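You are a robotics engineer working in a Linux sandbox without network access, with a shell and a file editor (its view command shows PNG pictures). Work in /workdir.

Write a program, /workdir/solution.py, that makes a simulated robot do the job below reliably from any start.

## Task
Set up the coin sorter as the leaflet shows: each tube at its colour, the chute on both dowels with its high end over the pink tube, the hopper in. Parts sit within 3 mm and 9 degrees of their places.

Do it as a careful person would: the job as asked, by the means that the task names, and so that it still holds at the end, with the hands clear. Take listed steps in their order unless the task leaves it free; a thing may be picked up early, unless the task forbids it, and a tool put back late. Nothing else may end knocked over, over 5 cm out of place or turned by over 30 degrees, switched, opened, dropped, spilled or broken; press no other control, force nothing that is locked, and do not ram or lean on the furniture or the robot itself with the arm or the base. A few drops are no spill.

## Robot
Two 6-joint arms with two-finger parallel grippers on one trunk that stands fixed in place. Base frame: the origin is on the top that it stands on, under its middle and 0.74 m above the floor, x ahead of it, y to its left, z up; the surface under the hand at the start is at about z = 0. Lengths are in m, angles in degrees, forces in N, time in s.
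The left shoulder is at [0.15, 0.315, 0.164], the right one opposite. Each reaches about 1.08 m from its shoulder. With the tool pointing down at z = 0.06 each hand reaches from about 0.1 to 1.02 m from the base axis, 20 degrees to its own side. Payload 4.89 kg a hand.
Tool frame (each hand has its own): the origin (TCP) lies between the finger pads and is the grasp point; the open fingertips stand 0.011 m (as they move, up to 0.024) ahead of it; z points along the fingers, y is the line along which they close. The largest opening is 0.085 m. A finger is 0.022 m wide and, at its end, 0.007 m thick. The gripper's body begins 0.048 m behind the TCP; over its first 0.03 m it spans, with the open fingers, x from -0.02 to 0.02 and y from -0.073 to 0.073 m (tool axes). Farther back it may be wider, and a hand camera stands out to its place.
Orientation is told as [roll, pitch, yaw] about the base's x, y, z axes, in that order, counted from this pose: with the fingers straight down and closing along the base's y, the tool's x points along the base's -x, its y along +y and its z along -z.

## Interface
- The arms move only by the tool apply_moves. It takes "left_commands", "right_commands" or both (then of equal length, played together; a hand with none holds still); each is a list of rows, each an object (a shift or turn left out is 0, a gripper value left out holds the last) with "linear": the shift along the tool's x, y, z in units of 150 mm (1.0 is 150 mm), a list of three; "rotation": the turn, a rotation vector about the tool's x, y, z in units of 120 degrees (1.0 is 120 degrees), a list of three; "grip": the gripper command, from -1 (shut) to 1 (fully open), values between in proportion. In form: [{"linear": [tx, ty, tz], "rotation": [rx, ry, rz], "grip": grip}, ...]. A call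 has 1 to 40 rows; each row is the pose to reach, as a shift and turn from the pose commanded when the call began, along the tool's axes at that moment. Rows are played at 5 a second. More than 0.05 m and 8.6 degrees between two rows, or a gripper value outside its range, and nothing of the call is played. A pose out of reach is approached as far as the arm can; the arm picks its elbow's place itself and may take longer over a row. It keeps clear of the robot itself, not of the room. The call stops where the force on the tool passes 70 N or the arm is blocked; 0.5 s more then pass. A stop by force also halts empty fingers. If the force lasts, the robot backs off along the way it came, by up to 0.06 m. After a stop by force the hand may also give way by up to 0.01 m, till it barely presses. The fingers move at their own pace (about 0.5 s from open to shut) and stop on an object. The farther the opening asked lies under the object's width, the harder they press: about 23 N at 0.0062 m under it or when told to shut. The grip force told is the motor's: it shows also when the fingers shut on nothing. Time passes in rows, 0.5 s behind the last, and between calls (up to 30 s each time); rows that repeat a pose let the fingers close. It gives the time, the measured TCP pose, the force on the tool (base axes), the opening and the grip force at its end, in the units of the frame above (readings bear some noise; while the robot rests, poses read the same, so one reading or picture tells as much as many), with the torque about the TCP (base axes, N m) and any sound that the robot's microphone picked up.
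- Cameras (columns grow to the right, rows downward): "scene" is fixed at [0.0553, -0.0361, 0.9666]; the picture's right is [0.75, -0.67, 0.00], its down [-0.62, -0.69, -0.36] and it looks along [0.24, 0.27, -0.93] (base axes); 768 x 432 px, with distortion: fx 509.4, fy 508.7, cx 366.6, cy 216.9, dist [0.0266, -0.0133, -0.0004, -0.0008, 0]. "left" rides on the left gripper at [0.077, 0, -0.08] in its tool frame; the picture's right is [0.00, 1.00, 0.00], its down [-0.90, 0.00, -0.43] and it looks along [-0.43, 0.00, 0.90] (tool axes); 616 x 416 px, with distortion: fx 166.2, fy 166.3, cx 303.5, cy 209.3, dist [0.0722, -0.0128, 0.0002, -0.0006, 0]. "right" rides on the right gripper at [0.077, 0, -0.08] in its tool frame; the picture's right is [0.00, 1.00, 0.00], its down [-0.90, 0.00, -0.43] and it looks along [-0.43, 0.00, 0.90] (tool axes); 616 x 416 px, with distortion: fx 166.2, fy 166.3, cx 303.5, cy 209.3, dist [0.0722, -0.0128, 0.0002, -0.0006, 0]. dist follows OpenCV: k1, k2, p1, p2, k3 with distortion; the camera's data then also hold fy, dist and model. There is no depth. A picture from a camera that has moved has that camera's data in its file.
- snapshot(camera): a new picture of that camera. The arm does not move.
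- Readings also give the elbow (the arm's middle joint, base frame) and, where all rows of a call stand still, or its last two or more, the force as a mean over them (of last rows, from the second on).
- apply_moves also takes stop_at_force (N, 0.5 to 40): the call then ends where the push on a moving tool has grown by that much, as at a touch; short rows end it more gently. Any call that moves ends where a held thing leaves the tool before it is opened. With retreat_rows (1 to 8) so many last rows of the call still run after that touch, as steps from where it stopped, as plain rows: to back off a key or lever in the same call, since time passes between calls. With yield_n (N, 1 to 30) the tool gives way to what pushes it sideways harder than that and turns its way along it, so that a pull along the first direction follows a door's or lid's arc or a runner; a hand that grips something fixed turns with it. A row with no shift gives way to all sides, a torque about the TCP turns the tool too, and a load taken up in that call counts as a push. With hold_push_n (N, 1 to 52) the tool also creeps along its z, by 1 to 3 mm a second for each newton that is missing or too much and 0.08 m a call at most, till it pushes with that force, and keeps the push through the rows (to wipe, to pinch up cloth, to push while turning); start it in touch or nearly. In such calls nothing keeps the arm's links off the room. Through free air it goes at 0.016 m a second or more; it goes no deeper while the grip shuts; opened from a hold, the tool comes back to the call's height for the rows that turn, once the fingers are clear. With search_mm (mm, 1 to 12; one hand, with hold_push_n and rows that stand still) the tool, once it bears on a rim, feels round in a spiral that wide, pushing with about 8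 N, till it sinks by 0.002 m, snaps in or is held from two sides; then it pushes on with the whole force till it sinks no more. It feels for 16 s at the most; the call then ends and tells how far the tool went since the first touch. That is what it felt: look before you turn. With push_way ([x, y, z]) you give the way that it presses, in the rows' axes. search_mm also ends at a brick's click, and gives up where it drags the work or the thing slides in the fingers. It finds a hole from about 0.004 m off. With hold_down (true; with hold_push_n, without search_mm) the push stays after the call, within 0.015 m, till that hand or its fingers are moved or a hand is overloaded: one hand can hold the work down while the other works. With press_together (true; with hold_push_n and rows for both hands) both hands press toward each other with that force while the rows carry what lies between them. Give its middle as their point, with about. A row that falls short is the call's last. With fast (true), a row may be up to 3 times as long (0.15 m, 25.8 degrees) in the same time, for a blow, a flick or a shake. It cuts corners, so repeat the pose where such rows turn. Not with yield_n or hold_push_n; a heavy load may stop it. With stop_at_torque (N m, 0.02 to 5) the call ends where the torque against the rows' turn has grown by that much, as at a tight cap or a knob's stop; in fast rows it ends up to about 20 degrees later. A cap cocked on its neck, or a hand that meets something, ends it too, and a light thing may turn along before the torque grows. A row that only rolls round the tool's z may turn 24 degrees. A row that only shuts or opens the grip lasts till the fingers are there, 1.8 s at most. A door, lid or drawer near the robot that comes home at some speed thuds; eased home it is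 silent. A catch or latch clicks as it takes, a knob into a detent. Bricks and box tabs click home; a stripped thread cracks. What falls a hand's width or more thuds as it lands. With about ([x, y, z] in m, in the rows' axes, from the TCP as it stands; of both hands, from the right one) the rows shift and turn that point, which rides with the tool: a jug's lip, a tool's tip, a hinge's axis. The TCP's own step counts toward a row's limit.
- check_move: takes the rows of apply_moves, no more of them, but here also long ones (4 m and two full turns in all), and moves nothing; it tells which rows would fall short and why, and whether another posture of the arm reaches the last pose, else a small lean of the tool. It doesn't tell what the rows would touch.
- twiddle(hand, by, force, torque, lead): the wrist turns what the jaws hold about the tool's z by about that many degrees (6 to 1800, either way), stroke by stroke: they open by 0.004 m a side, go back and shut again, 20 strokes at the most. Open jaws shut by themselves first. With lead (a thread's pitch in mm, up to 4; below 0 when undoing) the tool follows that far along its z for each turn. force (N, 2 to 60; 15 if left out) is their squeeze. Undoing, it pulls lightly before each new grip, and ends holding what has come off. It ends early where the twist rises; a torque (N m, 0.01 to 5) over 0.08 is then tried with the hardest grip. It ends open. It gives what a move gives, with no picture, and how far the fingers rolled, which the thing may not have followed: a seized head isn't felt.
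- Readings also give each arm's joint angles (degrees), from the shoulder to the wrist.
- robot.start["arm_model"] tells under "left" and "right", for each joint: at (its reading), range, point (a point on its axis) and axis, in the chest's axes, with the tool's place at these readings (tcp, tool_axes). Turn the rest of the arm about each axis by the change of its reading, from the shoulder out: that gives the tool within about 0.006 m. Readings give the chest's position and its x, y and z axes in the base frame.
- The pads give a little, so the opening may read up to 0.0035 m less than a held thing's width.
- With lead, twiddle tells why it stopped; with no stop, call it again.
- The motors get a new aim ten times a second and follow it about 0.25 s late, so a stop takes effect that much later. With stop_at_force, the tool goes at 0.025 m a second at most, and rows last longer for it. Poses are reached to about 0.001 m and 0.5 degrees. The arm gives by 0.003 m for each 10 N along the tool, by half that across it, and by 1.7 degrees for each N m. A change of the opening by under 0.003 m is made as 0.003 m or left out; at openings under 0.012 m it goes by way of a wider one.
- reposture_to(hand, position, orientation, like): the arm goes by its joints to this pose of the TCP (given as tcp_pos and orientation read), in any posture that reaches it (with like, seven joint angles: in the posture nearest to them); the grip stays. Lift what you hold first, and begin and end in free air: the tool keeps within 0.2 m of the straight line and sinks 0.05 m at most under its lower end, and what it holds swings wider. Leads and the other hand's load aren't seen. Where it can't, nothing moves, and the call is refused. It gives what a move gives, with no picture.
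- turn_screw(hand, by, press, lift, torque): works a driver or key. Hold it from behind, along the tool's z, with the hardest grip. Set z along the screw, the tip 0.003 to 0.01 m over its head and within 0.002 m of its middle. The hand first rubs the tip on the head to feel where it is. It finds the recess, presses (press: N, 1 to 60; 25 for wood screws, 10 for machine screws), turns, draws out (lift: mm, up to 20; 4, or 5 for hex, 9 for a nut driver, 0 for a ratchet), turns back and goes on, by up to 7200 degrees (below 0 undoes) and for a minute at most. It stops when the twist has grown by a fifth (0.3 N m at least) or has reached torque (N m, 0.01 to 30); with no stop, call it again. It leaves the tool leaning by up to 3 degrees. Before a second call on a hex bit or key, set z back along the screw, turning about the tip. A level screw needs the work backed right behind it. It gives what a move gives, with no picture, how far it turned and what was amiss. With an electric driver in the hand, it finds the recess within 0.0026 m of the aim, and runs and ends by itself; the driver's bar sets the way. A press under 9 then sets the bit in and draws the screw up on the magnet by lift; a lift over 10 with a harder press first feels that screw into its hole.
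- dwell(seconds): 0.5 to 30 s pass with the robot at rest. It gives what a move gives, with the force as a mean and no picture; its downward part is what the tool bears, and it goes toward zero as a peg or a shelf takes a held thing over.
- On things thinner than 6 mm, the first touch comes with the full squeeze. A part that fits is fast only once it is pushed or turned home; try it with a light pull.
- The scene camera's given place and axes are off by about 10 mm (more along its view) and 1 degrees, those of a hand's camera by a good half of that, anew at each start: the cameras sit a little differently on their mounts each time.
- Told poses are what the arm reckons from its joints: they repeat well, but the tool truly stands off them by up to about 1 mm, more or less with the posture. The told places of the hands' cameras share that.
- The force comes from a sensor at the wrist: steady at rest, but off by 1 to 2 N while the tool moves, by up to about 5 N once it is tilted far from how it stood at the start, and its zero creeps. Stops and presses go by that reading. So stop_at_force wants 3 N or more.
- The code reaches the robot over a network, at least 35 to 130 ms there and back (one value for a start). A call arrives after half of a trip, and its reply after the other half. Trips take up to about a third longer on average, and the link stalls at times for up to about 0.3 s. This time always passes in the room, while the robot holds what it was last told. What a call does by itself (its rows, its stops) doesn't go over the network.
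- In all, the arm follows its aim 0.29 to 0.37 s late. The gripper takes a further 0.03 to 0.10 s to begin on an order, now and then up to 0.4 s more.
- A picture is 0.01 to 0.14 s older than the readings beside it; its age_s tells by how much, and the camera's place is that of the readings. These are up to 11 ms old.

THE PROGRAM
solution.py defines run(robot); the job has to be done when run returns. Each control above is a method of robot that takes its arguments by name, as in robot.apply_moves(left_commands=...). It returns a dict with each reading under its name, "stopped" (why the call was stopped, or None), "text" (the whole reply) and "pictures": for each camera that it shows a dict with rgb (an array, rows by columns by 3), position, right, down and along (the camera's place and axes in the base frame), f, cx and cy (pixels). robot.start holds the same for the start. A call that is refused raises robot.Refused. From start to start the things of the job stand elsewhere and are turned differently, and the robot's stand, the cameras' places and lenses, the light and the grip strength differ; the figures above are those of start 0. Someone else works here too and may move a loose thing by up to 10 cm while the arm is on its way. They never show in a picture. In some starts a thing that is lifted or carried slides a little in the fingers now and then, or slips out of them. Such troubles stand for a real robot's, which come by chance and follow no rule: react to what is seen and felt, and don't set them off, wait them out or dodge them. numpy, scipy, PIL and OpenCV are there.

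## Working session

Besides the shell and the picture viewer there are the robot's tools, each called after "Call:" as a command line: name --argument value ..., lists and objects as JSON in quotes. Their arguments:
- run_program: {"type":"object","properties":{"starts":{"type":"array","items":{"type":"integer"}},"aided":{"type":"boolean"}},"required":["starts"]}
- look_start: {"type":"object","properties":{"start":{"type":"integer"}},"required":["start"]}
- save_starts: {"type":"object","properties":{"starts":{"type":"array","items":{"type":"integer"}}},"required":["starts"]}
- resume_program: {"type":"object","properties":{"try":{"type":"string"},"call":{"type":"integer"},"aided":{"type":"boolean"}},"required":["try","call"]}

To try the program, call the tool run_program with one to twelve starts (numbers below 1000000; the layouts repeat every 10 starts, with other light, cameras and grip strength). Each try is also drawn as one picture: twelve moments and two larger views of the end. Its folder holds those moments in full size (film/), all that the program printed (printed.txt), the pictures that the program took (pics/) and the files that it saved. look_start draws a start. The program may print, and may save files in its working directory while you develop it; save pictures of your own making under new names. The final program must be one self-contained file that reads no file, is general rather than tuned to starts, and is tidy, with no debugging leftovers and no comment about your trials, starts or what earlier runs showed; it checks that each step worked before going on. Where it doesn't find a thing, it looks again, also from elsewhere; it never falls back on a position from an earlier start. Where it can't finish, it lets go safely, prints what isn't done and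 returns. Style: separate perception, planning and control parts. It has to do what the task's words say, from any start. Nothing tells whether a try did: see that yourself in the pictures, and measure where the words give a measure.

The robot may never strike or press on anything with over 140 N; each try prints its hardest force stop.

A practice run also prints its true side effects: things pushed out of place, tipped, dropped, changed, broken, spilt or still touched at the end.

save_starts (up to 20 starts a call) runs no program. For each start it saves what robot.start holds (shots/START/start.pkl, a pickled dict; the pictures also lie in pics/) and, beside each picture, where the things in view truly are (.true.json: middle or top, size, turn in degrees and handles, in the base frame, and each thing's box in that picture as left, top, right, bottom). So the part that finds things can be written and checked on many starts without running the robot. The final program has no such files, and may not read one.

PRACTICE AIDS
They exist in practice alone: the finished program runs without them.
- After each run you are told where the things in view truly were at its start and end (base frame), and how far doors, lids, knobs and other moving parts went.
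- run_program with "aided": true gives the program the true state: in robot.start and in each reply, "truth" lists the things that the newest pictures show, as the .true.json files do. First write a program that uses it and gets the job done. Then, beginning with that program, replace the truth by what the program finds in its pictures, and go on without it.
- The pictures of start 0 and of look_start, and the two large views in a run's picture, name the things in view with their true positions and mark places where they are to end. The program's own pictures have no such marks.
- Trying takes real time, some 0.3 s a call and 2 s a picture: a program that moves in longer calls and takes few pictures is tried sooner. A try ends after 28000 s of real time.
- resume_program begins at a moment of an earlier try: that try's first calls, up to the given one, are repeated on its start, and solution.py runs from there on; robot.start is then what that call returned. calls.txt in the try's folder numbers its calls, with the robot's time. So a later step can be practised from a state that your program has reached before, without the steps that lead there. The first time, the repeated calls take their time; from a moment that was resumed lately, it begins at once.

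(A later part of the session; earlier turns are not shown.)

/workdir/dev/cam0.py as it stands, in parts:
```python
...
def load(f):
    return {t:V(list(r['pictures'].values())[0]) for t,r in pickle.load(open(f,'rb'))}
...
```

```bash
cd /workdir; ls; ls src dev runs shots; cat src/a_geometry.py
```

```text
dev
pics
runs
shots
solution.py
src
start0
dev:
a.png
b.png
basepar.pkl
cam0.py
e_base0.png
e_base1.png
e_chute0.png
e_chute1.png
e_chute2.png
e_hop.png
e_leaf0.png
e_leaf1.png
e_leaf2.png
e_leaf3.png
e_leaf4.png
e_ov.png
e_scene.png
e_scene2.png
e_tubes0.png
e_tubes1.png
fit0.py
lay.py
lib0.py
lib1.py
m1.py
m2.py
m3.py
m4.py
m5.py
m6.py
m7.py
mont.py

runs:
002_start1
003_start0
004_start0
005_start0
006_start0
007_start0

shots:
0
1
10
11
12
13
14
15
16
17
18
19
2
3
4
5
6
7
8
9

src:
a_geometry.py
"""Sets up the coin sorter: five tubes at their colours, the chute on its dowels, the hopper in.

The file has five parts: geometry, models of the things, perception, planning and control.
Poses are 4 x 4 matrices in the base frame, lengths are in metres and angles in degrees.
"""
from collections import namedtuple
from itertools import product

import cv2
import numpy as np
from scipy import ndimage
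from scipy.spatial.transform import Rotation

# ======================================================================================
# Geometry
# ======================================================================================

UP = np.array([0.0, 0.0, 1.0])
TOOL_DOWN = np.diag([-1.0, 1.0, -1.0, 1.0])


def frame(rotation=np.eye(3), position=(0, 0, 0)):
    rotation = np.asarray(rotation, float)
    pose = np.zeros(rotation.shape[:-2] + (4, 4))
    pose[..., :3, :3], pose[..., :3, 3], pose[..., 3, 3] = rotation, position, 1
    return pose


def shift(x=0.0, y=0.0, z=0.0):
    return frame(position=(x, y, z))


def turn(axis, angle):
    return frame(Rotation.from_euler(axis, angle, degrees=True).as_matrix())


def motion(step):
    """The pose of a shift and a rotation vector, given as six numbers (or rows of six)."""
    step = np.asarray(step, float)
    return frame(Rotation.from_rotvec(step[..., 3:], degrees=True).as_matrix(), step[..., :3])


def step_of(pose):
    rotation = Rotation.from_matrix(pose[..., :3, :3]).as_rotvec(degrees=True)
    return np.concatenate([pose[..., :3, 3], rotation], -1)


def invert(pose):
    return np.linalg.inv(pose)


def carry(pose, points):
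    """Points given in a pose's own frame, in the outer frame; one set for each pose."""
    points = np.asarray(points, float)
    if pose.ndim == 2:
        return points @ pose[:3, :3].T + pose[:3, 3]
    return points @ pose[:, :3, :3].transpose(0, 2, 1) + pose[:, None, :3, 3]


def length(vectors):
    return np.sqrt(np.sum(np.square(vectors), -1))


def unit(vectors):
    vectors = np.asarray(vectors, float)
    return vectors / np.maximum(length(vectors), 1e-12)[..., None]


def angle_between(a, b):
    return np.degrees(np.arccos(np.clip(np.sum(unit(a) * unit(b), -1), -1, 1)))


def gap(a, b):
    """Distance and angle between two poses."""
    step = step_of(invert(a) @ b)
    return length(step[..., :3]), length(step[..., 3:])


def swing(a, b):
    """The shortest turn that takes direction a to direction b."""
    return motion(np.r_[0, 0, 0, unit(np.cross(a, b)) * angle_between(a, b)])


def straight(a, b, pitch, angle=7.5):
    """Evenly spaced poses after a, up to b."""
    step = step_of(invert(a) @ b)
    count = int(np.ceil(max(length(step[:3]) / pitch, length(step[3:]) / angle, 1)))
    return a @ motion(np.arange(1, count + 1)[:, None] / count * step)


def ring(radius, z, count, x=0.0, y=0.0):
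    angles = np.arange(count) * 2 * np.pi / count
    return np.c_[x + radius * np.cos(angles), y + radius * np.sin(angles), np.full(count, z)]


def grid(xs, ys, zs):
    return np.array(list(product(xs, ys, zs)), float)


class Solid:
    """A box, or a cylinder round its own z axis, for collision and line-of-sight tests."""

    def __init__(self, pose, half, is_round=False):
        self.pose, self.half, self.is_round = pose, np.asarray(half, float), is_round

    @classmethod
    def box(cls, low, high):
        low, high = np.asarray(low, float), np.asarray(high, float)
        return cls(shift(*(low + high) / 2), np.abs(high - low) / 2)

    @classmethod
    def rod(cls, a, b, radius):
        a, b = np.asarray(a, float), np.asarray(b, float)
        return cls(shift(*(a + b) / 2) @ swing(UP, b - a), (radius, radius, length(b - a) / 2), True)

    def at(self, pose):
        return Solid(pose @ self.pose, self.half, self.is_round)

    def grown(self, margin):
        return Solid(self.pose, self.half + margin, self.is_round)

    def local(self, points):
        return (points - self.pose[:3, 3]) @ self.pose[:3, :3]

    def distance(self, points):
        """Signed distance of the points from the surface."""
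        x, y, z = np.moveaxis(np.abs(self.local(points)), -1, 0)
        z = z - self.half[2]
        if self.is_round:
            x = y = np.hypot(x, y) - self.half[0]
            across = np.maximum(x, 0) ** 2
        else:
            x, y = x - self.half[0], y - self.half[1]
            across = np.maximum(x, 0) ** 2 + np.maximum(y, 0) ** 2
        return np.sqrt(across + np.maximum(z, 0) ** 2) + np.minimum(np.maximum(np.maximum(x, y), z), 0)

    def hides(self, eye, points):
        """Whether the solid lies between the eye and each point."""
        start = self.local(eye)
        ray = self.local(points) - start
        ray = np.where(np.abs(ray) < 1e-9, 1e-9, ray)
        a, b = (-self.half - start) / ray, (self.half - start) / ray
        enter, leave = np.minimum(a, b), np.maximum(a, b)
        if self.is_round:
            square = ray[..., 0] ** 2 + ray[..., 1] ** 2
            middle = -(ray[..., 0] * start[..., 0] + ray[..., 1] * start[..., 1]) / square
            outside = start[..., 0] ** 2 + start[..., 1] ** 2 - self.half[0] ** 2
            chord = np.sqrt(np.maximum(middle ** 2 - outside / square, 0))
            enter[..., :2], leave[..., :2] = (middle - chord)[..., None], (middle + chord)[..., None]
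        return np.minimum(leave.min(-1), 1) > np.maximum(enter.max(-1), 0) + 1e-6


def hidden(solids, eye, points):
    result = np.zeros(points.shape[:-1], bool)
    for solid in solids:
        result |= solid.hides(eye, points)
    return result
```

```bash
cd /workdir; cat dev/lib1.py; cat dev/cam0.py; cat dev/fit0.py; cat dev/mont.py; cat solution.py | head -150
```

```text
import numpy as np, pickle, time, cv2
from scipy.spatial.transform import Rotation as Rot
R0=np.diag([-1.,1.,-1.])
def rpy2R(o): return Rot.from_euler('xyz',o,degrees=True).as_matrix()@R0
class Arm:
    def __init__(s,robot,hand):
        s.robot=robot; s.h=hand; s.sync(robot.start)
    def sync(s,r):
        s.p=np.array(r[s.h+'_tcp_pos']); s.R=rpy2R(r[s.h+'_orientation']); s.last=r
    def rows(s,p,R,step=0.045,rstep=8):
        d=s.R.T@(np.array(p)-s.p); rv=Rot.from_matrix(s.R.T@R).as_rotvec(degrees=True)
        n=int(max(1,np.ceil(np.linalg.norm(d)/step),np.ceil(np.linalg.norm(rv)/rstep)))
        return [dict(linear=list(map(float,d*k/n/0.15)),rotation=list(map(float,rv*k/n/120))) for k in range(1,n+1)]
    def show(s,tag,r):
        h=s.h; s.last=r; print(tag,r[h+'_tcp_pos'],r[h+'_orientation'],'F',r[h+'_contact_force'],r[h+'_ft_torque'],'w',r[h+'_gripper_width'],r[h+'_grasp_force'],'t',r['time_s'],r['stopped'],[l for l in r['text'].split('\n') if not l.startswith(('left','right','chest','time'))])
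    def go(s,p,o,step=0.045,q=False,**kw):
        R=rpy2R(o) if np.ndim(o)==1 else o
        rows=s.rows(p,R,step); rows+=[rows[-1]]*2
        r=s.robot.apply_moves(**{s.h+'_commands':rows},**kw)
        s.p=np.array(p,float); s.R=R; s.last=r
        if r['stopped']: s.sync(r)
        if not q or r['stopped']: s.show('go %s'%np.round(p,4),r)
        return r
    def grip(s,w):
        r=s.robot.apply_moves(**{s.h+'_commands':[dict(grip=float(2*w/0.085-1))]}); s.show('grip %s'%w,r)
    def still(s,n,**kw):
        r=s.robot.apply_moves(**{s.h+'_commands':[dict(linear=[0,0,0])]*n},**kw); s.sync(r); s.show('still',r)
import numpy as np, cv2, pickle
from scipy.spatial.transform import Rotation as Rot
class V:
    def __init__(s,p):
        s.rgb=p['rgb']; s.R0=np.column_stack([p['right'],p['down'],p['along']]); u,_,vt=np.linalg.svd(s.R0); s.R0=u@vt
        s.C0=np.array(p['position']); s.p=p; s.img=cv2.GaussianBlur(s.rgb.astype(np.float32),(0,0),0.6)
    def pose(s,c): return s.R0@Rot.from_rotvec(c[3:6]).as_matrix(), s.C0+s.R0@c[:3]
    def proj(s,P,c=np.zeros(6)):
        R,C=s.pose(c); Q=(P-C)@R; z=np.maximum(Q[...,2],1e-3); x=Q[...,0]/z; y=Q[...,1]/z
        k1,k2,p1,p2,k3=s.p['dist']; r2=np.minimum(x*x+y*y,5); d=1+k1*r2+k2*r2*r2
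        f=1+(c[6] if len(c)>6 else 0); ox,oy=(c[7],c[8]) if len(c)>7 else (0,0)
        return np.stack([f*s.p['f']*(x*d+2*p1*x*y+p2*(r2+2*x*x))+s.p['cx']+ox*100, f*s.p['fy']*(y*d+p1*(r2+2*y*y)+2*p2*x*y)+s.p['cy']+oy*100],-1)
def load(f):
    return {t:V(list(r['pictures'].values())[0]) for t,r in pickle.load(open(f,'rb'))}
def pose2(x,y,yaw,z=0): return Rot.from_euler('z',yaw).as_matrix(), np.array([x,y,z])
def rect(v,R,t,z,xr,yr,res,c=np.zeros(6)):
    X,Y=np.meshgrid(np.arange(*xr,res),np.arange(*yr,res)[::-1]); P=np.stack([X,Y,0*X+z],-1)@R.T+t
    uv=v.proj(P,c).astype(np.float32); return cv2.remap(v.rgb,uv[...,0],uv[...,1],cv2.INTER_CUBIC)
from cam0 import *
from scipy.optimize import least_squares
def circle(c,r,n=24):
    a=np.arange(n)*2*np.pi/n; P=np.array(c)+r*np.stack([np.cos(a),np.sin(a),0*a],1); return P,np.stack([-np.sin(a),np.cos(a),0*a],1)
def line(a,b,n=10):
    a=np.array(a,float);b=np.array(b,float); s=(np.arange(n)+0.7)/(n+0.4); return a+s[:,None]*(b-a),np.tile((b-a)/np.linalg.norm(b-a),(n,1))
def search(v,uv,nrm,rng,thr=4):
    s=np.arange(-rng-1,rng+1.01,0.25); t=np.stack([-nrm[:,1],nrm[:,0]],1)
    pr=0
    for k in(-1,0,1):
        q=(uv[:,None]+s[None,:,None]*nrm[:,None]+k*t[:,None]).astype(np.float32)
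        pr=pr+cv2.remap(v.img,q[...,0],q[...,1],cv2.INTER_CUBIC)/3
    g=np.linalg.norm(pr[:,4:]-pr[:,:-4],axis=2); s=s[2:-2]
    pk=np.zeros_like(g); pk[:,1:-1]=np.where((g[:,1:-1]>=g[:,2:])&(g[:,1:-1]>g[:,:-2]),g[:,1:-1],0)
    i=np.clip(np.argmax(pk*np.exp(-0.5*(s/rng)**2),1),1,len(s)-2); r=np.arange(len(i))
    a,b,c=g[r,i-1],g[r,i],g[r,i+1]; d=0.5*(a-c)/np.minimum(a-2*b+c,-1e-6)
    return s[i]+0.25*np.clip(d,-1,1),(pk[r,i]>thr)
def boxhit(C,P,lo,hi):
    d=P-C; d=np.where(abs(d)<1e-9,1e-9,d); a=(np.array(lo)-C)/d; b=(np.array(hi)-C)/d
    t0=np.minimum(a,b).max(1); t1=np.maximum(a,b).min(1); L=np.linalg.norm(d,axis=1)
    return (t1-t0)*L>0.0015
def gripmask(v):
    m=np.zeros((416,616),np.uint8)
    cv2.fillPoly(m,[np.array([[0,370],[130,290],[200,260],[230,230],[255,230],[255,330],[365,330],[365,230],[395,230],[430,260],[490,290],[616,370],[616,416],[0,416]])],1); return m
def fit(vs,model,par,free,ranges=(6,4,3,2,1.5,1.5),verbose=True,draw=None,prior={}):
    par=dict(par)
    def cal(p): return np.array([p['c%d'%i] for i in range(9)])
    for rng in ranges:
        obs=[]
        for k,v in vs.items():
            Rc,C=v.pose(cal(par)); P,T,vis=model(par,C); uv=v.proj(P,cal(par)); t=v.proj(P+T*1e-4,cal(par))-uv; t/=np.linalg.norm(t,axis=1)[:,None]+1e-12
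            n=np.stack([t[:,1],-t[:,0]],1); ok=vis&(uv[:,0]>8)&(uv[:,0]<608)&(uv[:,1]>8)&(uv[:,1]<408)&((P-C)@Rc[:,2]>0.04)
            ui=np.clip(uv,0,[615,415]).astype(int); ok&=gripmask(v)[ui[:,1],ui[:,0]]==0
            d,g=search(v,uv,n,rng); ok&=g; obs.append((k,v,ok,(uv+d[:,None]*n)[ok],n[ok]))
        def res(x):
            p=dict(par); p.update(zip(free,x/1000)); out=[]
            for k,v,ok,q,n in obs:
                P,_,_=model(p,v.pose(cal(p))[1]); out.append(((v.proj(P[ok],cal(p))-q)*n).sum(1))
            return np.concatenate(out)
        s=least_squares(res,np.array([par[f]*1000 for f in free]),loss='cauchy',f_scale=rng/5,diff_step=None,max_nfev=15); par.update(zip(free,s.x/1000))
        if verbose: print(rng,len(s.fun),np.median(abs(s.fun)).round(3))
    print({f:round(float(par[f])*1000,2) for f in free})
    if draw:
        ims=[]
        for k in draw:
            v=vs[k]; P,T,vis=model(par,v.pose(cal(par))[1]); uv=v.proj(P,cal(par)); Z=3
            im=cv2.resize(v.rgb,None,fx=Z,fy=Z,interpolation=cv2.INTER_CUBIC)
            for u in uv[vis]: cv2.circle(im,tuple(((u+0.5)*Z-0.5).round().astype(int).tolist()),1,(255,0,0),-1)
            ins=uv[vis&(uv[:,0]>0)&(uv[:,0]<616)&(uv[:,1]>0)&(uv[:,1]<416)]
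            lo=np.clip(ins.min(0)-10,0,None)*Z; hi=(ins.max(0)+10)*Z; im=im[int(lo[1]):int(hi[1]),int(lo[0]):int(hi[0])]
            if im.shape[0]>im.shape[1]: im=np.rot90(im)
            f=min(700/im.shape[1],360/im.shape[0]); im=cv2.resize(np.ascontiguousarray(im),None,fx=f,fy=f,interpolation=cv2.INTER_AREA if f<1 else cv2.INTER_CUBIC); o=np.zeros((362,702,3),np.uint8); o[:im.shape[0],:im.shape[1]]=im; ims.append(o)
        cv2.imwrite('a.png',np.vstack([np.hstack(ims[i:i+2]) for i in range(0,len(ims),2)])[...,::-1])
    return par
def sil(c,r,z0,z1,C,n=5,r1=None):
    r1=r if r1 is None else r1
    d=C[:2]-np.array(c[:2]); D=np.linalg.norm(d); a=np.arctan2(d[1],d[0]); k=(r1-r)/(z1-z0); b=np.arccos(np.clip((r+k*(C[2]-z0))/D,-1,1)); E=[]
    for s in(-1,1):
        u=np.array([np.cos(a+s*b),np.sin(a+s*b)]); E.append(line([*(c[:2]+r*u),z0],[*(c[:2]+r1*u),z1],n))
    return E
import sys,pickle,cv2,numpy as np
def mont(ims,cols,fn='/workdir/dev/a.png'):
    h=max(i.shape[0] for i in ims); w=max(i.shape[1] for i in ims); rows=-(-len(ims)//cols); o=np.zeros((rows*h,cols*w,3),np.uint8)
    for k,i in enumerate(ims): o[k//cols*h:k//cols*h+i.shape[0],k%cols*w:k%cols*w+i.shape[1]]=i
    cv2.imwrite(fn,o[...,::-1])
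import numpy as np, pickle, time, cv2
from scipy.spatial.transform import Rotation as Rot
R0=np.diag([-1.,1.,-1.])
def rpy2R(o): return Rot.from_euler('xyz',o,degrees=True).as_matrix()@R0
class Arm:
    def __init__(s,robot,hand):
        s.robot=robot; s.h=hand; s.sync(robot.start)
    def sync(s,r):
        s.p=np.array(r[s.h+'_tcp_pos']); s.R=rpy2R(r[s.h+'_orientation']); s.last=r
    def rows(s,p,R,step=0.045,rstep=8):
        d=s.R.T@(np.array(p)-s.p); rv=Rot.from_matrix(s.R.T@R).as_rotvec(degrees=True)
        n=int(max(1,np.ceil(np.linalg.norm(d)/step),np.ceil(np.linalg.norm(rv)/rstep)))
        return [dict(linear=list(map(float,d*k/n/0.15)),rotation=list(map(float,rv*k/n/120))) for k in range(1,n+1)]
    def show(s,tag,r):
        h=s.h; s.last=r; print(tag,r[h+'_tcp_pos'],r[h+'_orientation'],'F',r[h+'_contact_force'],r[h+'_ft_torque'],'w',r[h+'_gripper_width'],r[h+'_grasp_force'],'t',r['time_s'],r['stopped'],[l for l in r['text'].split('\n') if not l.startswith(('left','right','chest','time'))])
    def go(s,p,o,step=0.045,q=False,**kw):
        R=rpy2R(o) if np.ndim(o)==1 else o
        rows=s.rows(p,R,step); rows+=[rows[-1]]*2
        r=s.robot.apply_moves(**{s.h+'_commands':rows},**kw)
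        s.p=np.array(p,float); s.R=R; s.last=r
        if r['stopped']: s.sync(r)
        if not q or r['stopped']: s.show('go %s'%np.round(p,4),r)
        return r
    def grip(s,w):
        r=s.robot.apply_moves(**{s.h+'_commands':[dict(grip=float(2*w/0.085-1))]}); s.show('grip %s'%w,r)
    def still(s,n,**kw):
        r=s.robot.apply_moves(**{s.h+'_commands':[dict(linear=[0,0,0])]*n},**kw); s.sync(r); s.show('still',r)
def run(robot):
    L=Arm(robot,'left');R=Arm(robot,'right')
    log=[]
    def snap(tag,c='right'):
        r=robot.snapshot(camera=c); r['read']=R.last; log.append((tag,r))
    def chk(A,poses,grip=None):
        rows=[]
        for p,o in poses:
            Rr=rpy2R(o); rows.append(dict(linear=list(map(float,A.R.T@(np.array(p)-A.p)/.15)),rotation=list(map(float,Rot.from_matrix(A.R.T@Rr).as_rotvec(degrees=True)/120))))
            if grip is not None: rows[-1]['grip']=grip
        t=time.time(); r=robot.check_move(**{A.h+'_commands':rows}); print(A.h,poses[-1],grip,round(time.time()-t,1),r['text'][:150].replace('hand would fall short',''))
    R.go([0.3,-0.3,0.35],[0,0,0],q=1)
    for yaw in(0,90,180-1):
        for z in (0.055,0.2):
            for g in (None,-0.2):
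                chk(L,[([.4,.42,.2],[0,0,yaw/2]),([.4,.42,z],[0,0,yaw]),([.16,.42,z],[0,0,yaw])],g)
    chk(L,[([.4,.42,.055],[0,30,0]),([.16,.42,.055],[0,30,0])])
    chk(L,[([.4,.42,.2],[0,0,90]),([.4,.42,.055],[0,-30,179]),([.16,.42,.055],[0,-30,179])])
    L.go([0.3,0.75,0.40],[0,0,40],q=1);L.go([0.0,0.8,0.45],[0,0,100],q=1);L.go([-0.28,0.65,0.45],[0,0,160],q=1)
    for yaw in(0,90,179):
        for z in (0.055,0.2):
            chk(R,[([.3,.0,.3],[0,0,yaw/2]),([.3,.0,z],[0,0,yaw]),([.0,.0,z],[0,0,yaw])])
    for yaw in(0,90,179):
        for g in (None,-0.2):
            chk(R,[([.3,.0,.3],[0,0,yaw/2]),([.25,.22,.055],[0,0,yaw]),([.11,.37,.055],[0,0,yaw])],g)
    R.go([0.3,-0.1,0.3],[0,0,90],q=1); R.go([0.22,0.0,0.25],[0,-40,179],q=1); snap('st0'); R.go([0.22,0.05,0.25],[0,-75,179]); snap('st1');
    R.go([0.25,0.0,0.25],[0,0,90],q=1);R.go([0.2,-0.15,0.25],[0,0,0],q=1); R.go([0.16,-0.107,0.07],[0,0,0],q=1); snap('h0'); R.go([0.19,-0.107,0.07],[0,0,0],q=1); snap('h1'); R.go([0.22,-0.107,0.12],[0,0,0],q=1)
    R.go([0.22,-0.107,0.07],[0,25,0]); snap('h2'); R.go([0.2,-0.107,0.05],[0,35,0]); snap('h3')
    R.go([0.22,-0.107,0.2],[0,0,0],q=1); R.go([0.3,0.1,0.3],[0,0,0],q=1);
    L.go([0.0,0.8,0.45],[0,0,100],q=1);L.go([0.3,0.6,0.40],[0,0,20],q=1); L.go([0.3,0.30,0.36],[0,0,-40],q=1);  L.go([0.3,0.26,0.37],[0,-65,-90]); snap('g0','left'); R.grip(0.025); snap('g1','left'); R.go([0.3,0.1,0.3],[0,0,90],q=1); snap('g2','left'); R.grip(0.085); snap('g3','left')
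    pickle.dump(log,open('log.pkl','wb'))
```

View /workdir/start0/pics/000_scene.png

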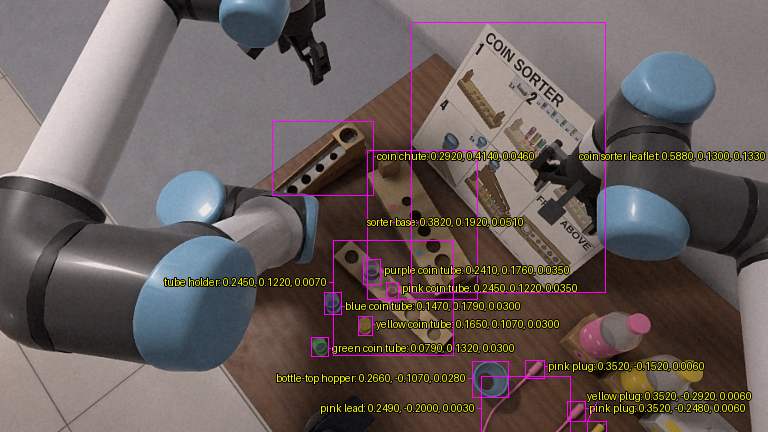

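```bash
cd /workdir; cat dev/lay.py; python dev/lay.py | head -120; python -c "
import pickle
s=pickle.load(open('shots/0/start.pkl','rb'))
print(s.keys()); print(s['arm_model'])
"; for r in 004 005 006 007; do python -c "
import pickle
l=pickle.load(open('runs/${r}_start0/log.pkl','rb')); print('$r',[t for t,_ in l])"; done
```

```text
import json,pickle,cv2,numpy as np
for s in range(20):
    th={}
    for c in ['scene','left','right']:
        for t in json.load(open(f'shots/{s}/pics/000_{c}.true.json'))['things']:
            th[t['name']+(str(t['centre']) if 'plug' in t['name'] else '')]=t
    d=pickle.load(open(f'shots/{s}/start.pkl','rb'))
    print('START',s,d['left_tcp_pos'],d['right_tcp_pos'],d['pictures']['scene']['position'],d['pictures']['scene']['f'],d['pictures']['left']['f'],d['pictures']['right']['f'], d['chest position'], d['arm_model']['left']['point'][0])
    if s<12:
      for n,t in sorted(th.items()):
        if 'plug' in n or 'lead' in n: continue
        print('   ',n,t['centre'],t.get('size'),t.get('yaw'),t.get('tilt'),{k:v for k,v in t.items() if k not in('name','centre','size','yaw','tilt','box','foot_top_z')})
ims=[cv2.imread(f'shots/{s}/pics/000_scene.png') for s in range(10)]
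cv2.imwrite('dev/a.png',np.vstack([np.hstack(ims[i:i+2]) for i in range(0,6,2)]))
cv2.imwrite('dev/b.png',np.vstack([np.hstack(ims[i:i+2]) for i in range(6,10,2)]))
START 0 [0.3554, 0.4962, 0.256] [0.4745, 0.0097, 0.2835] [ 0.0553 -0.0361  0.9666] 509.4 166.2 166.2 [0.0001, 0.0001, 0.164] [0.06, 0.42, 0.0]
    blue coin tube [0.147, 0.179, 0.03] [0.028, 0.028, 0.06] 100.0 0 {}
    bottle-top hopper [0.266, -0.107, 0.028] [0.058, 0.058, 0.055] 90.0 0 {}
    coin chute [0.292, 0.414, 0.046] [0.284, 0.048, 0.092] 176.0 0 {}
    coin sorter leaflet [0.588, 0.13, 0.133] [0.42, 0.193, 0.265] -94.0 0 {}
    green coin tube [0.079, 0.132, 0.03] [0.025, 0.025, 0.06] 46.0 0 {}
    pink coin tube [0.245, 0.122, 0.035] [0.021, 0.021, 0.06] 95.0 0 {}
    purple coin tube [0.241, 0.176, 0.035] [0.03, 0.03, 0.06] 95.0 0 {}
    sorter base [0.382, 0.192, 0.051] [0.29, 0.09, 0.102] -104.0 0 {}
    tube holder [0.245, 0.122, 0.007] [0.27, 0.048, 0.014] -85.0 0 {}
    yellow coin tube [0.165, 0.107, 0.03] [0.023, 0.023, 0.06] -1.0 0 {}
START 1 [0.4146, 0.6309, 0.3576] [0.3864, 0.0439, 0.3472] [-0.0765  0.0498  1.056 ] 401.0 166.2 166.2 [-0.0001, 0.0, 0.1641] [0.06, 0.42, 0.0]
    blue coin tube [0.062, 0.212, 0.03] [0.028, 0.028, 0.06] 63.0 0 {}
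    bottle-top hopper [0.356, -0.019, 0.028] [0.058, 0.058, 0.055] 54.0 0 {}
    coin chute [0.334, 0.444, 0.046] [0.284, 0.048, 0.092] 174.0 0 {}
    coin sorter leaflet [0.563, 0.086, 0.133] [0.42, 0.193, 0.265] -95.0 0 {}
    green coin tube [0.153, 0.297, 0.03] [0.025, 0.025, 0.06] -112.0 0 {}
    pink coin tube [0.137, 0.108, 0.03] [0.021, 0.021, 0.06] 63.0 0 {}
    purple coin tube [0.127, 0.225, 0.03] [0.03, 0.03, 0.06] 142.0 0 {}
    sorter base [0.348, 0.202, 0.051] [0.29, 0.09, 0.102] -93.0 0 {}
    tube holder [0.208, 0.19, 0.007] [0.27, 0.048, 0.014] -90.0 0 {}
    yellow coin tube [0.241, -0.018, 0.03] [0.023, 0.023, 0.06] 115.0 0 {}
START 2 [0.4409, 0.4839, 0.2925] [0.383, 0.0645, 0.3413] [-0.1778 -0.2448  0.808 ] 527.9 166.2 166.2 [-0.0001, -0.0, 0.1641] [0.06, 0.42, 0.0]
    blue coin tube [0.127, 0.076, 0.03] [0.028, 0.028, 0.06] -156.0 0 {}
    bottle-top hopper [0.263, -0.064, 0.028] [0.058, 0.058, 0.055] -18.0 0 {}
    coin chute [0.303, 0.463, 0.046] [0.284, 0.048, 0.092] 149.0 0 {}
    coin sorter leaflet [0.595, 0.154, 0.133] [0.42, 0.193, 0.265] -85.0 0 {}
    green coin tube [0.227, 0.34, 0.03] [0.025, 0.025, 0.06] -2.0 0 {}
    pink coin tube [0.125, 0.161, 0.03] [0.021, 0.021, 0.06] 81.0 0 {}
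    purple coin tube [0.157, 0.223, 0.03] [0.03, 0.03, 0.06] -88.0 0 {}
    sorter base [0.365, 0.194, 0.051] [0.29, 0.09, 0.102] -72.0 0 {}
    tube holder [0.208, 0.19, 0.007] [0.27, 0.048, 0.014] -90.0 0 {}
    yellow coin tube [0.213, 0.003, 0.03] [0.023, 0.023, 0.06] -24.0 0 {}
START 3 [0.5095, 0.5636, 0.3393] [0.3851, 0.046, 0.3156] [-0.1128  0.1311  1.4224] 589.5 166.2 166.2 [0.0001, -0.0001, 0.1641] [0.06, 0.42, 0.0]
    blue coin tube [0.072, 0.178, 0.03] [0.028, 0.028, 0.06] 43.0 0 {}
    bottle-top hopper [0.248, -0.086, 0.028] [0.058, 0.058, 0.055] -64.0 0 {}
    coin chute [0.442, 0.41, 0.046] [0.284, 0.048, 0.092] 173.0 0 {}
    coin sorter leaflet [0.594, 0.137, 0.133] [0.42, 0.193, 0.265] -88.0 0 {}
    green coin tube [0.233, 0.338, 0.03] [0.025, 0.025, 0.06] -34.0 0 {}
    pink coin tube [0.201, 0.178, 0.035] [0.021, 0.021, 0.06] 92.0 0 {}
    purple coin tube [0.16, 0.224, 0.03] [0.03, 0.03, 0.06] 87.0 0 {}
    sorter base [0.342, 0.168, 0.051] [0.29, 0.09, 0.102] 97.0 0 {}
    tube holder [0.201, 0.178, 0.007] [0.27, 0.048, 0.014] -88.0 0 {}
    yellow coin tube [0.128, 0.149, 0.03] [0.023, 0.023, 0.06] -104.0 0 {}
START 4 [0.2956, 0.7699, 0.2977] [0.5607, 0.0212, 0.3061] [-0.0508 -0.1914  0.8714] 583.5 166.2 166.2 [-0.0001, 0.0001, 0.164] [0.06, 0.42, 0.0]
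    blue coin tube [0.17, 0.181, 0.03] [0.028, 0.028, 0.06] -54.0 0 {}
    bottle-top hopper [0.121, 0.048, 0.028] [0.058, 0.058, 0.055] -160.0 0 {}
    coin chute [0.366, 0.493, 0.046] [0.284, 0.048, 0.092] -2.0 0 {}
    coin sorter leaflet [0.567, 0.147, 0.133] [0.42, 0.193, 0.265] -88.0 0 {}
    green coin tube [0.187, 0.476, 0.03] [0.025, 0.025, 0.06] 84.0 0 {}
    pink coin tube [0.244, 0.233, 0.03] [0.021, 0.021, 0.06] 37.0 0 {}
    purple coin tube [0.141, 0.283, 0.03] [0.03, 0.03, 0.06] -43.0 0 {}
    sorter base [0.361, 0.271, 0.051] [0.29, 0.09, 0.102] 105.0 0 {}
    yellow coin tube [0.227, 0.056, 0.03] [0.023, 0.023, 0.06] 179.0 0 {}
START 5 [0.4098, 0.5878, 0.261] [0.4655, 0.0918, 0.3229] [-0.0185 -0.0063  1.069 ] 395.5 166.2 166.2 [-0.0001, 0.0, 0.1641] [0.06, 0.42, 0.0]
    blue coin tube [0.155, 0.204, 0.03] [0.028, 0.028, 0.06] -116.0 0 {}
    bottle-top hopper [0.263, -0.062, 0.028] [0.058, 0.058, 0.055] -118.0 0 {}
    coin chute [0.298, 0.455, 0.046] [0.284, 0.048, 0.092] 0.0 0 {}
    coin sorter leaflet [0.574, 0.096, 0.133] [0.42, 0.193, 0.265] -85.0 0 {}
    green coin tube [0.265, 0.397, 0.03] [0.025, 0.025, 0.06] -77.0 0 {}
    pink coin tube [0.228, 0.183, 0.035] [0.021, 0.021, 0.06] 86.0 0 {}
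    purple coin tube [0.149, 0.292, 0.03] [0.03, 0.03, 0.06] -7.0 0 {}
    sorter base [0.352, 0.146, 0.051] [0.29, 0.09, 0.102] 98.0 0 {}
    tube holder [0.228, 0.183, 0.007] [0.27, 0.048, 0.014] -94.0 0 {}
    yellow coin tube [0.051, 0.13, 0.03] [0.023, 0.023, 0.06] -82.0 0 {}
START 6 [0.1598, 0.8004, 0.297] [0.3868, 0.0319, 0.3136] [-0.1208  0.0702  0.8408] 284.0 166.2 166.2 [-0.0001, 0.0001, 0.164] [0.06, 0.42, 0.0]
    blue coin tube [0.262, 0.378, 0.035] [0.028, 0.028, 0.06] 92.0 0 {}
    bottle-top hopper [0.077, 0.24, 0.028] [0.058, 0.058, 0.055] -76.0 0 {}
    coin chute [0.386, 0.727, 0.046] [0.284, 0.048, 0.092] 176.0 0 {}
    green coin tube [0.256, 0.54, 0.035] [0.025, 0.025, 0.06] 92.0 0 {}
    pink coin tube [0.208, 0.595, 0.03] [0.021, 0.021, 0.06] 100.0 0 {}
    purple coin tube [0.143, 0.608, 0.03] [0.03, 0.03, 0.06] 106.0 0 {}
    sorter base [0.376, 0.48, 0.051] [0.29, 0.09, 0.102] -94.0 0 {}
    yellow coin tube [0.182, 0.384, 0.03] [0.023, 0.023, 0.06] -18.0 0 {}
START 7 [0.5386, 0.5743, 0.2955] [0.3853, 0.0498, 0.3233] [-0.0346  0.0493  1.0602] 388.5 166.2 166.2 [-0.0, -0.0, 0.164] [0.06, 0.42, 0.0]
    blue coin tube [0.082, 0.199, 0.03] [0.028, 0.028, 0.06] 155.0 0 {}
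    bottle-top hopper [0.332, -0.076, 0.028] [0.058, 0.058, 0.055] 58.0 0 {}
    coin chute [0.377, 0.502, 0.046] [0.284, 0.048, 0.092] 104.0 0 {}
    coin sorter leaflet [0.566, 0.222, 0.133] [0.42, 0.193, 0.265] -93.0 0 {}
    green coin tube [0.233, 0.449, 0.03] [0.025, 0.025, 0.06] 38.0 0 {}
    pink coin tube [0.234, 0.231, 0.03] [0.021, 0.021, 0.06] 24.0 0 {}
    purple coin tube [0.119, 0.252, 0.03] [0.03, 0.03, 0.06] -5.0 0 {}
    sorter base [0.355, 0.182, 0.051] [0.29, 0.09, 0.102] -99.0 0 {}
    tube holder [0.196, 0.232, 0.007] [0.27, 0.048, 0.014] -89.0 0 {}
    yellow coin tube [0.195, 0.045, 0.03] [0.023, 0.023, 0.06] -37.0 0 {}
START 8 [0.4988, 0.5345, 0.2929] [0.474, 0.0227, 0.3215] [-0.1135 -0.0361  1.3701] 599.1 166.2 166.2 [0.0001, 0.0002, 0.1639] [0.06, 0.42, 0.0]
    blue coin tube [0.123, 0.13, 0.03] [0.028, 0.028, 0.06] -86.0 0 {}
    bottle-top hopper [0.294, -0.058, 0.028] [0.058, 0.058, 0.055] -178.0 0 {}
    coin chute [0.306, 0.433, 0.046] [0.284, 0.048, 0.092] -178.0 0 {}
    coin sorter leaflet [0.525, 0.142, 0.133] [0.42, 0.193, 0.265] -87.0 0 {}
    green coin tube [0.124, 0.258, 0.03] [0.025, 0.025, 0.06] 106.0 0 {}
    pink coin tube [0.082, 0.197, 0.03] [0.021, 0.021, 0.06] 98.0 0 {}
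    purple coin tube [0.215, 0.237, 0.035] [0.03, 0.03, 0.06] 91.0 0 {}
    sorter base [0.336, 0.214, 0.051] [0.29, 0.09, 0.102] -92.0 0 {}
    tube holder [0.215, 0.183, 0.007] [0.27, 0.048, 0.014] -89.0 0 {}
    yellow coin tube [0.149, -0.004, 0.03] [0.023, 0.023, 0.06] -125.0 0 {}
START 9 [0.4585, 0.4882, 0.3544] [0.3847, 0.0548, 0.2913] [ 0.0263 -0.1894  0.8504] 408.8 166.2 166.2 [-0.0001, -0.0002, 0.164] [0.06, 0.42, 0.0]
    blue coin tube [0.266, 0.246, 0.03] [0.028, 0.028, 0.06] 178.0 0 {}
    bottle-top hopper [0.164, -0.051, 0.028] [0.058, 0.058, 0.055] -107.0 0 {}
    coin chute [0.372, 0.501, 0.046] [0.284, 0.048, 0.092] 99.0 0 {}
    coin sorter leaflet [0.586, 0.24, 0.133] [0.42, 0.193, 0.265] -87.0 0 {}
    green coin tube [0.066, 0.212, 0.03] [0.025, 0.025, 0.06] -175.0 0 {}
    pink coin tube [0.133, 0.281, 0.03] [0.021, 0.021, 0.06] -176.0 0 {}
    purple coin tube [0.208, 0.244, 0.035] [0.03, 0.03, 0.06] 90.0 0 {}
    sorter base [0.372, 0.108, 0.051] [0.29, 0.09, 0.102] -103.0 0 {}
    tube holder [0.208, 0.19, 0.007] [0.27, 0.048, 0.014] -90.0 0 {}
    yellow coin tube [0.259, -0.017, 0.03] [0.023, 0.023, 0.06] 163.0 0 {}
START 10 [0.4164, 0.5282, 0.2953] [0.4747, 0.0157, 0.259] [-0.0779 -0.1109  1.3204] 599.1 166.2 166.2 [-0.0001, -0.0001, 0.164] [0.06, 0.42, 0.0]
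    blue coin tube [0.147, 0.179, 0.03] [0.028, 0.028, 0.06] 100.0 0 {}
    bottle-top hopper [0.266, -0.107, 0.028] [0.058, 0.058, 0.055] 90.0 0 {}
    coin chute [0.292, 0.414, 0.046] [0.284, 0.048, 0.092] 176.0 0 {}
    coin sorter leaflet [0.588, 0.13, 0.133] [0.42, 0.193, 0.265] -94.0 0 {}
    green coin tube [0.079, 0.132, 0.03] [0.025, 0.025, 0.06] 46.0 0 {}
    pink coin tube [0.245, 0.122, 0.035] [0.021, 0.021, 0.06] 95.0 0 {}
    purple coin tube [0.241, 0.176, 0.035] [0.03, 0.03, 0.06] 95.0 0 {}
    sorter base [0.382, 0.192, 0.051] [0.29, 0.09, 0.102] -104.0 0 {}
    tube holder [0.245, 0.122, 0.007] [0.27, 0.048, 0.014] -85.0 0 {}
    yellow coin tube [0.165, 0.107, 0.03] [0.023, 0.023, 0.06] -1.0 0 {}
START 11 [0.4047, 0.4508, 0.2675] [0.467, 0.0827, 0.3249] [ 0.0445 -0.1031  1.0011] 544.8 166.2 166.2 [-0.0001, -0.0002, 0.164] [0.06, 0.42, 0.0]
    blue coin tube [0.062, 0.212, 0.03] [0.028, 0.028, 0.06] 63.0 0 {}
dict_keys(['stopped', 'text', 'time_s', 'left_tcp_pos', 'left_orientation', 'left_contact_force', 'left_ft_torque', 'left_gripper_width', 'left_grasp_force', 'left_joint angles', 'left_elbow', 'right_tcp_pos', 'right_orientation', 'right_contact_force', 'right_ft_torque', 'right_gripper_width', 'right_grasp_force', 'right_joint angles', 'right_elbow', 'chest position', 'chest axes', 'pictures', 'arm_model'])
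{'left': {'at': [-40.55, -30.68, 0.0, 125.29, 94.65, 89.97, -40.58], 'range': [[-170.0, 170.0], [-95.0, 112.0], [0.0, 0.0], [2.0, 164.0], [-66.0, 273.0], [-170.0, 170.0], [-175.0, 175.0]], 'point': [[0.06, 0.42, 0.0], [0.1497, 0.3151, 0.0], [0.1497, 0.3151, 0.0], [-0.1002, 0.2737, 0.3655], [0.1967, 0.5277, 0.334], [0.2792, 0.4312, 0.334], [0.3553, 0.4962, 0.2341]], 'axis': [[0.0, 0.0, -1.0], [-0.6501, 0.7599, 0.0], [0.0, 0.0, 0.0], [-0.6501, 0.7599, 0.0], [0.6501, -0.7599, 0.0], [0.7599, 0.6501, 0.0007], [-0.0009, -0.0001, 1.0]], 'slides': [False, False, False, False, False, False, False], 'tcp': [0.3554, 0.4962, 0.0921], 'tool_axes': [[-1.0, 0.0005, -0.0009], [0.0005, 1.0, 0.0001], [0.0009, 0.0001, -1.0]]}, 'right': {'at': [33.05, 12.69, 0.0, 85.06, 97.74, 90.0, 32.91], 'range': [[-170.0, 170.0], [-95.0, 112.0], [0.0, 0.0], [2.0, 164.0], [-66.0, 273.0], [-170.0, 170.0], [-175.0, 175.0]], 'point': [[0.06, -0.42, 0.0], [-0.0153, -0.3043, 0.0], [-0.0153, -0.3043, 0.0], [0.1345, -0.3632, 0.4146], [0.46, -0.1514, 0.3618], [0.3908, -0.0449, 0.3618], [0.4746, 0.0096, 0.2617]], 'axis': [[0.0, 0.0, 1.0], [-0.5454, 0.8382, 0.0], [0.0, 0.0, 0.0], [-0.5454, 0.8382, 0.0], [0.5454, -0.8382, 0.0], [-0.8382, -0.5454, 0.0002], [-0.0002, -0.0002, -1.0]], 'slides': [False, False, False, False, False, False, False], 'tcp': [0.4746, 0.0096, 0.1197], 'tool_axes': [[-1.0, -0.0024, 0.0002], [-0.0024, 1.0, -0.0002], [-0.0002, -0.0002, -1.0]]}}
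004 ['scene', 'leaf0', 'leaf1', 'leaf2', 'leaf3', 'leaf4', 'base0', 'base1', 'tubes0', 'tubes1', 'hop', 'chute0', 'chute1', 'chute2', 'ov', 'scene2']
005 ['scene', 'base0', 'base1', 'base2', 'base3', 'base4', 'base5', 'base6', 'base7', 'base8', 'base9', 'base10', 'base11', 'base12', 'chute0', 'chute1', 'chute2', 'chute3', 'chute4', 'chute5', 'chute6', 'chute7', 'tube0', 'tube1', 'tube2', 'tube3', 'tube4', 'tube5', 'tube6', 'tube7', 'tube8', 'tube9', 'tube10', 'tube11']
006 ['hover1', 'at1', 'held1', 'over1', 'down1', 'search1', 'after1', 'b', 'hover2', 'at2', 'held2', 'over2', 'down2', 'search2', 'after2', 'b', 'hover3', 'at3', 'held3', 'over3', 'down3', 'search3', 'after3', 'b', 'hover0', 'at0', 'held0', 'over0', 'down0', 'after0', 'b', 'hover4', 'at4', 'held4', 'over4', 'down4', 'search4', 'after4', 'b', 'choverp', 'chat', 'chheld', 'chlift', 'chover', 'chdown', 'chafter', 'hhover', 'hat', 'hheld', 'hover', 'hdown', 'hafter', 'end0', 'end1']
007 ['st0', 'st1', 'h0', 'h1', 'h2', 'h3', 'g0', 'g1', 'g2', 'g3']
```

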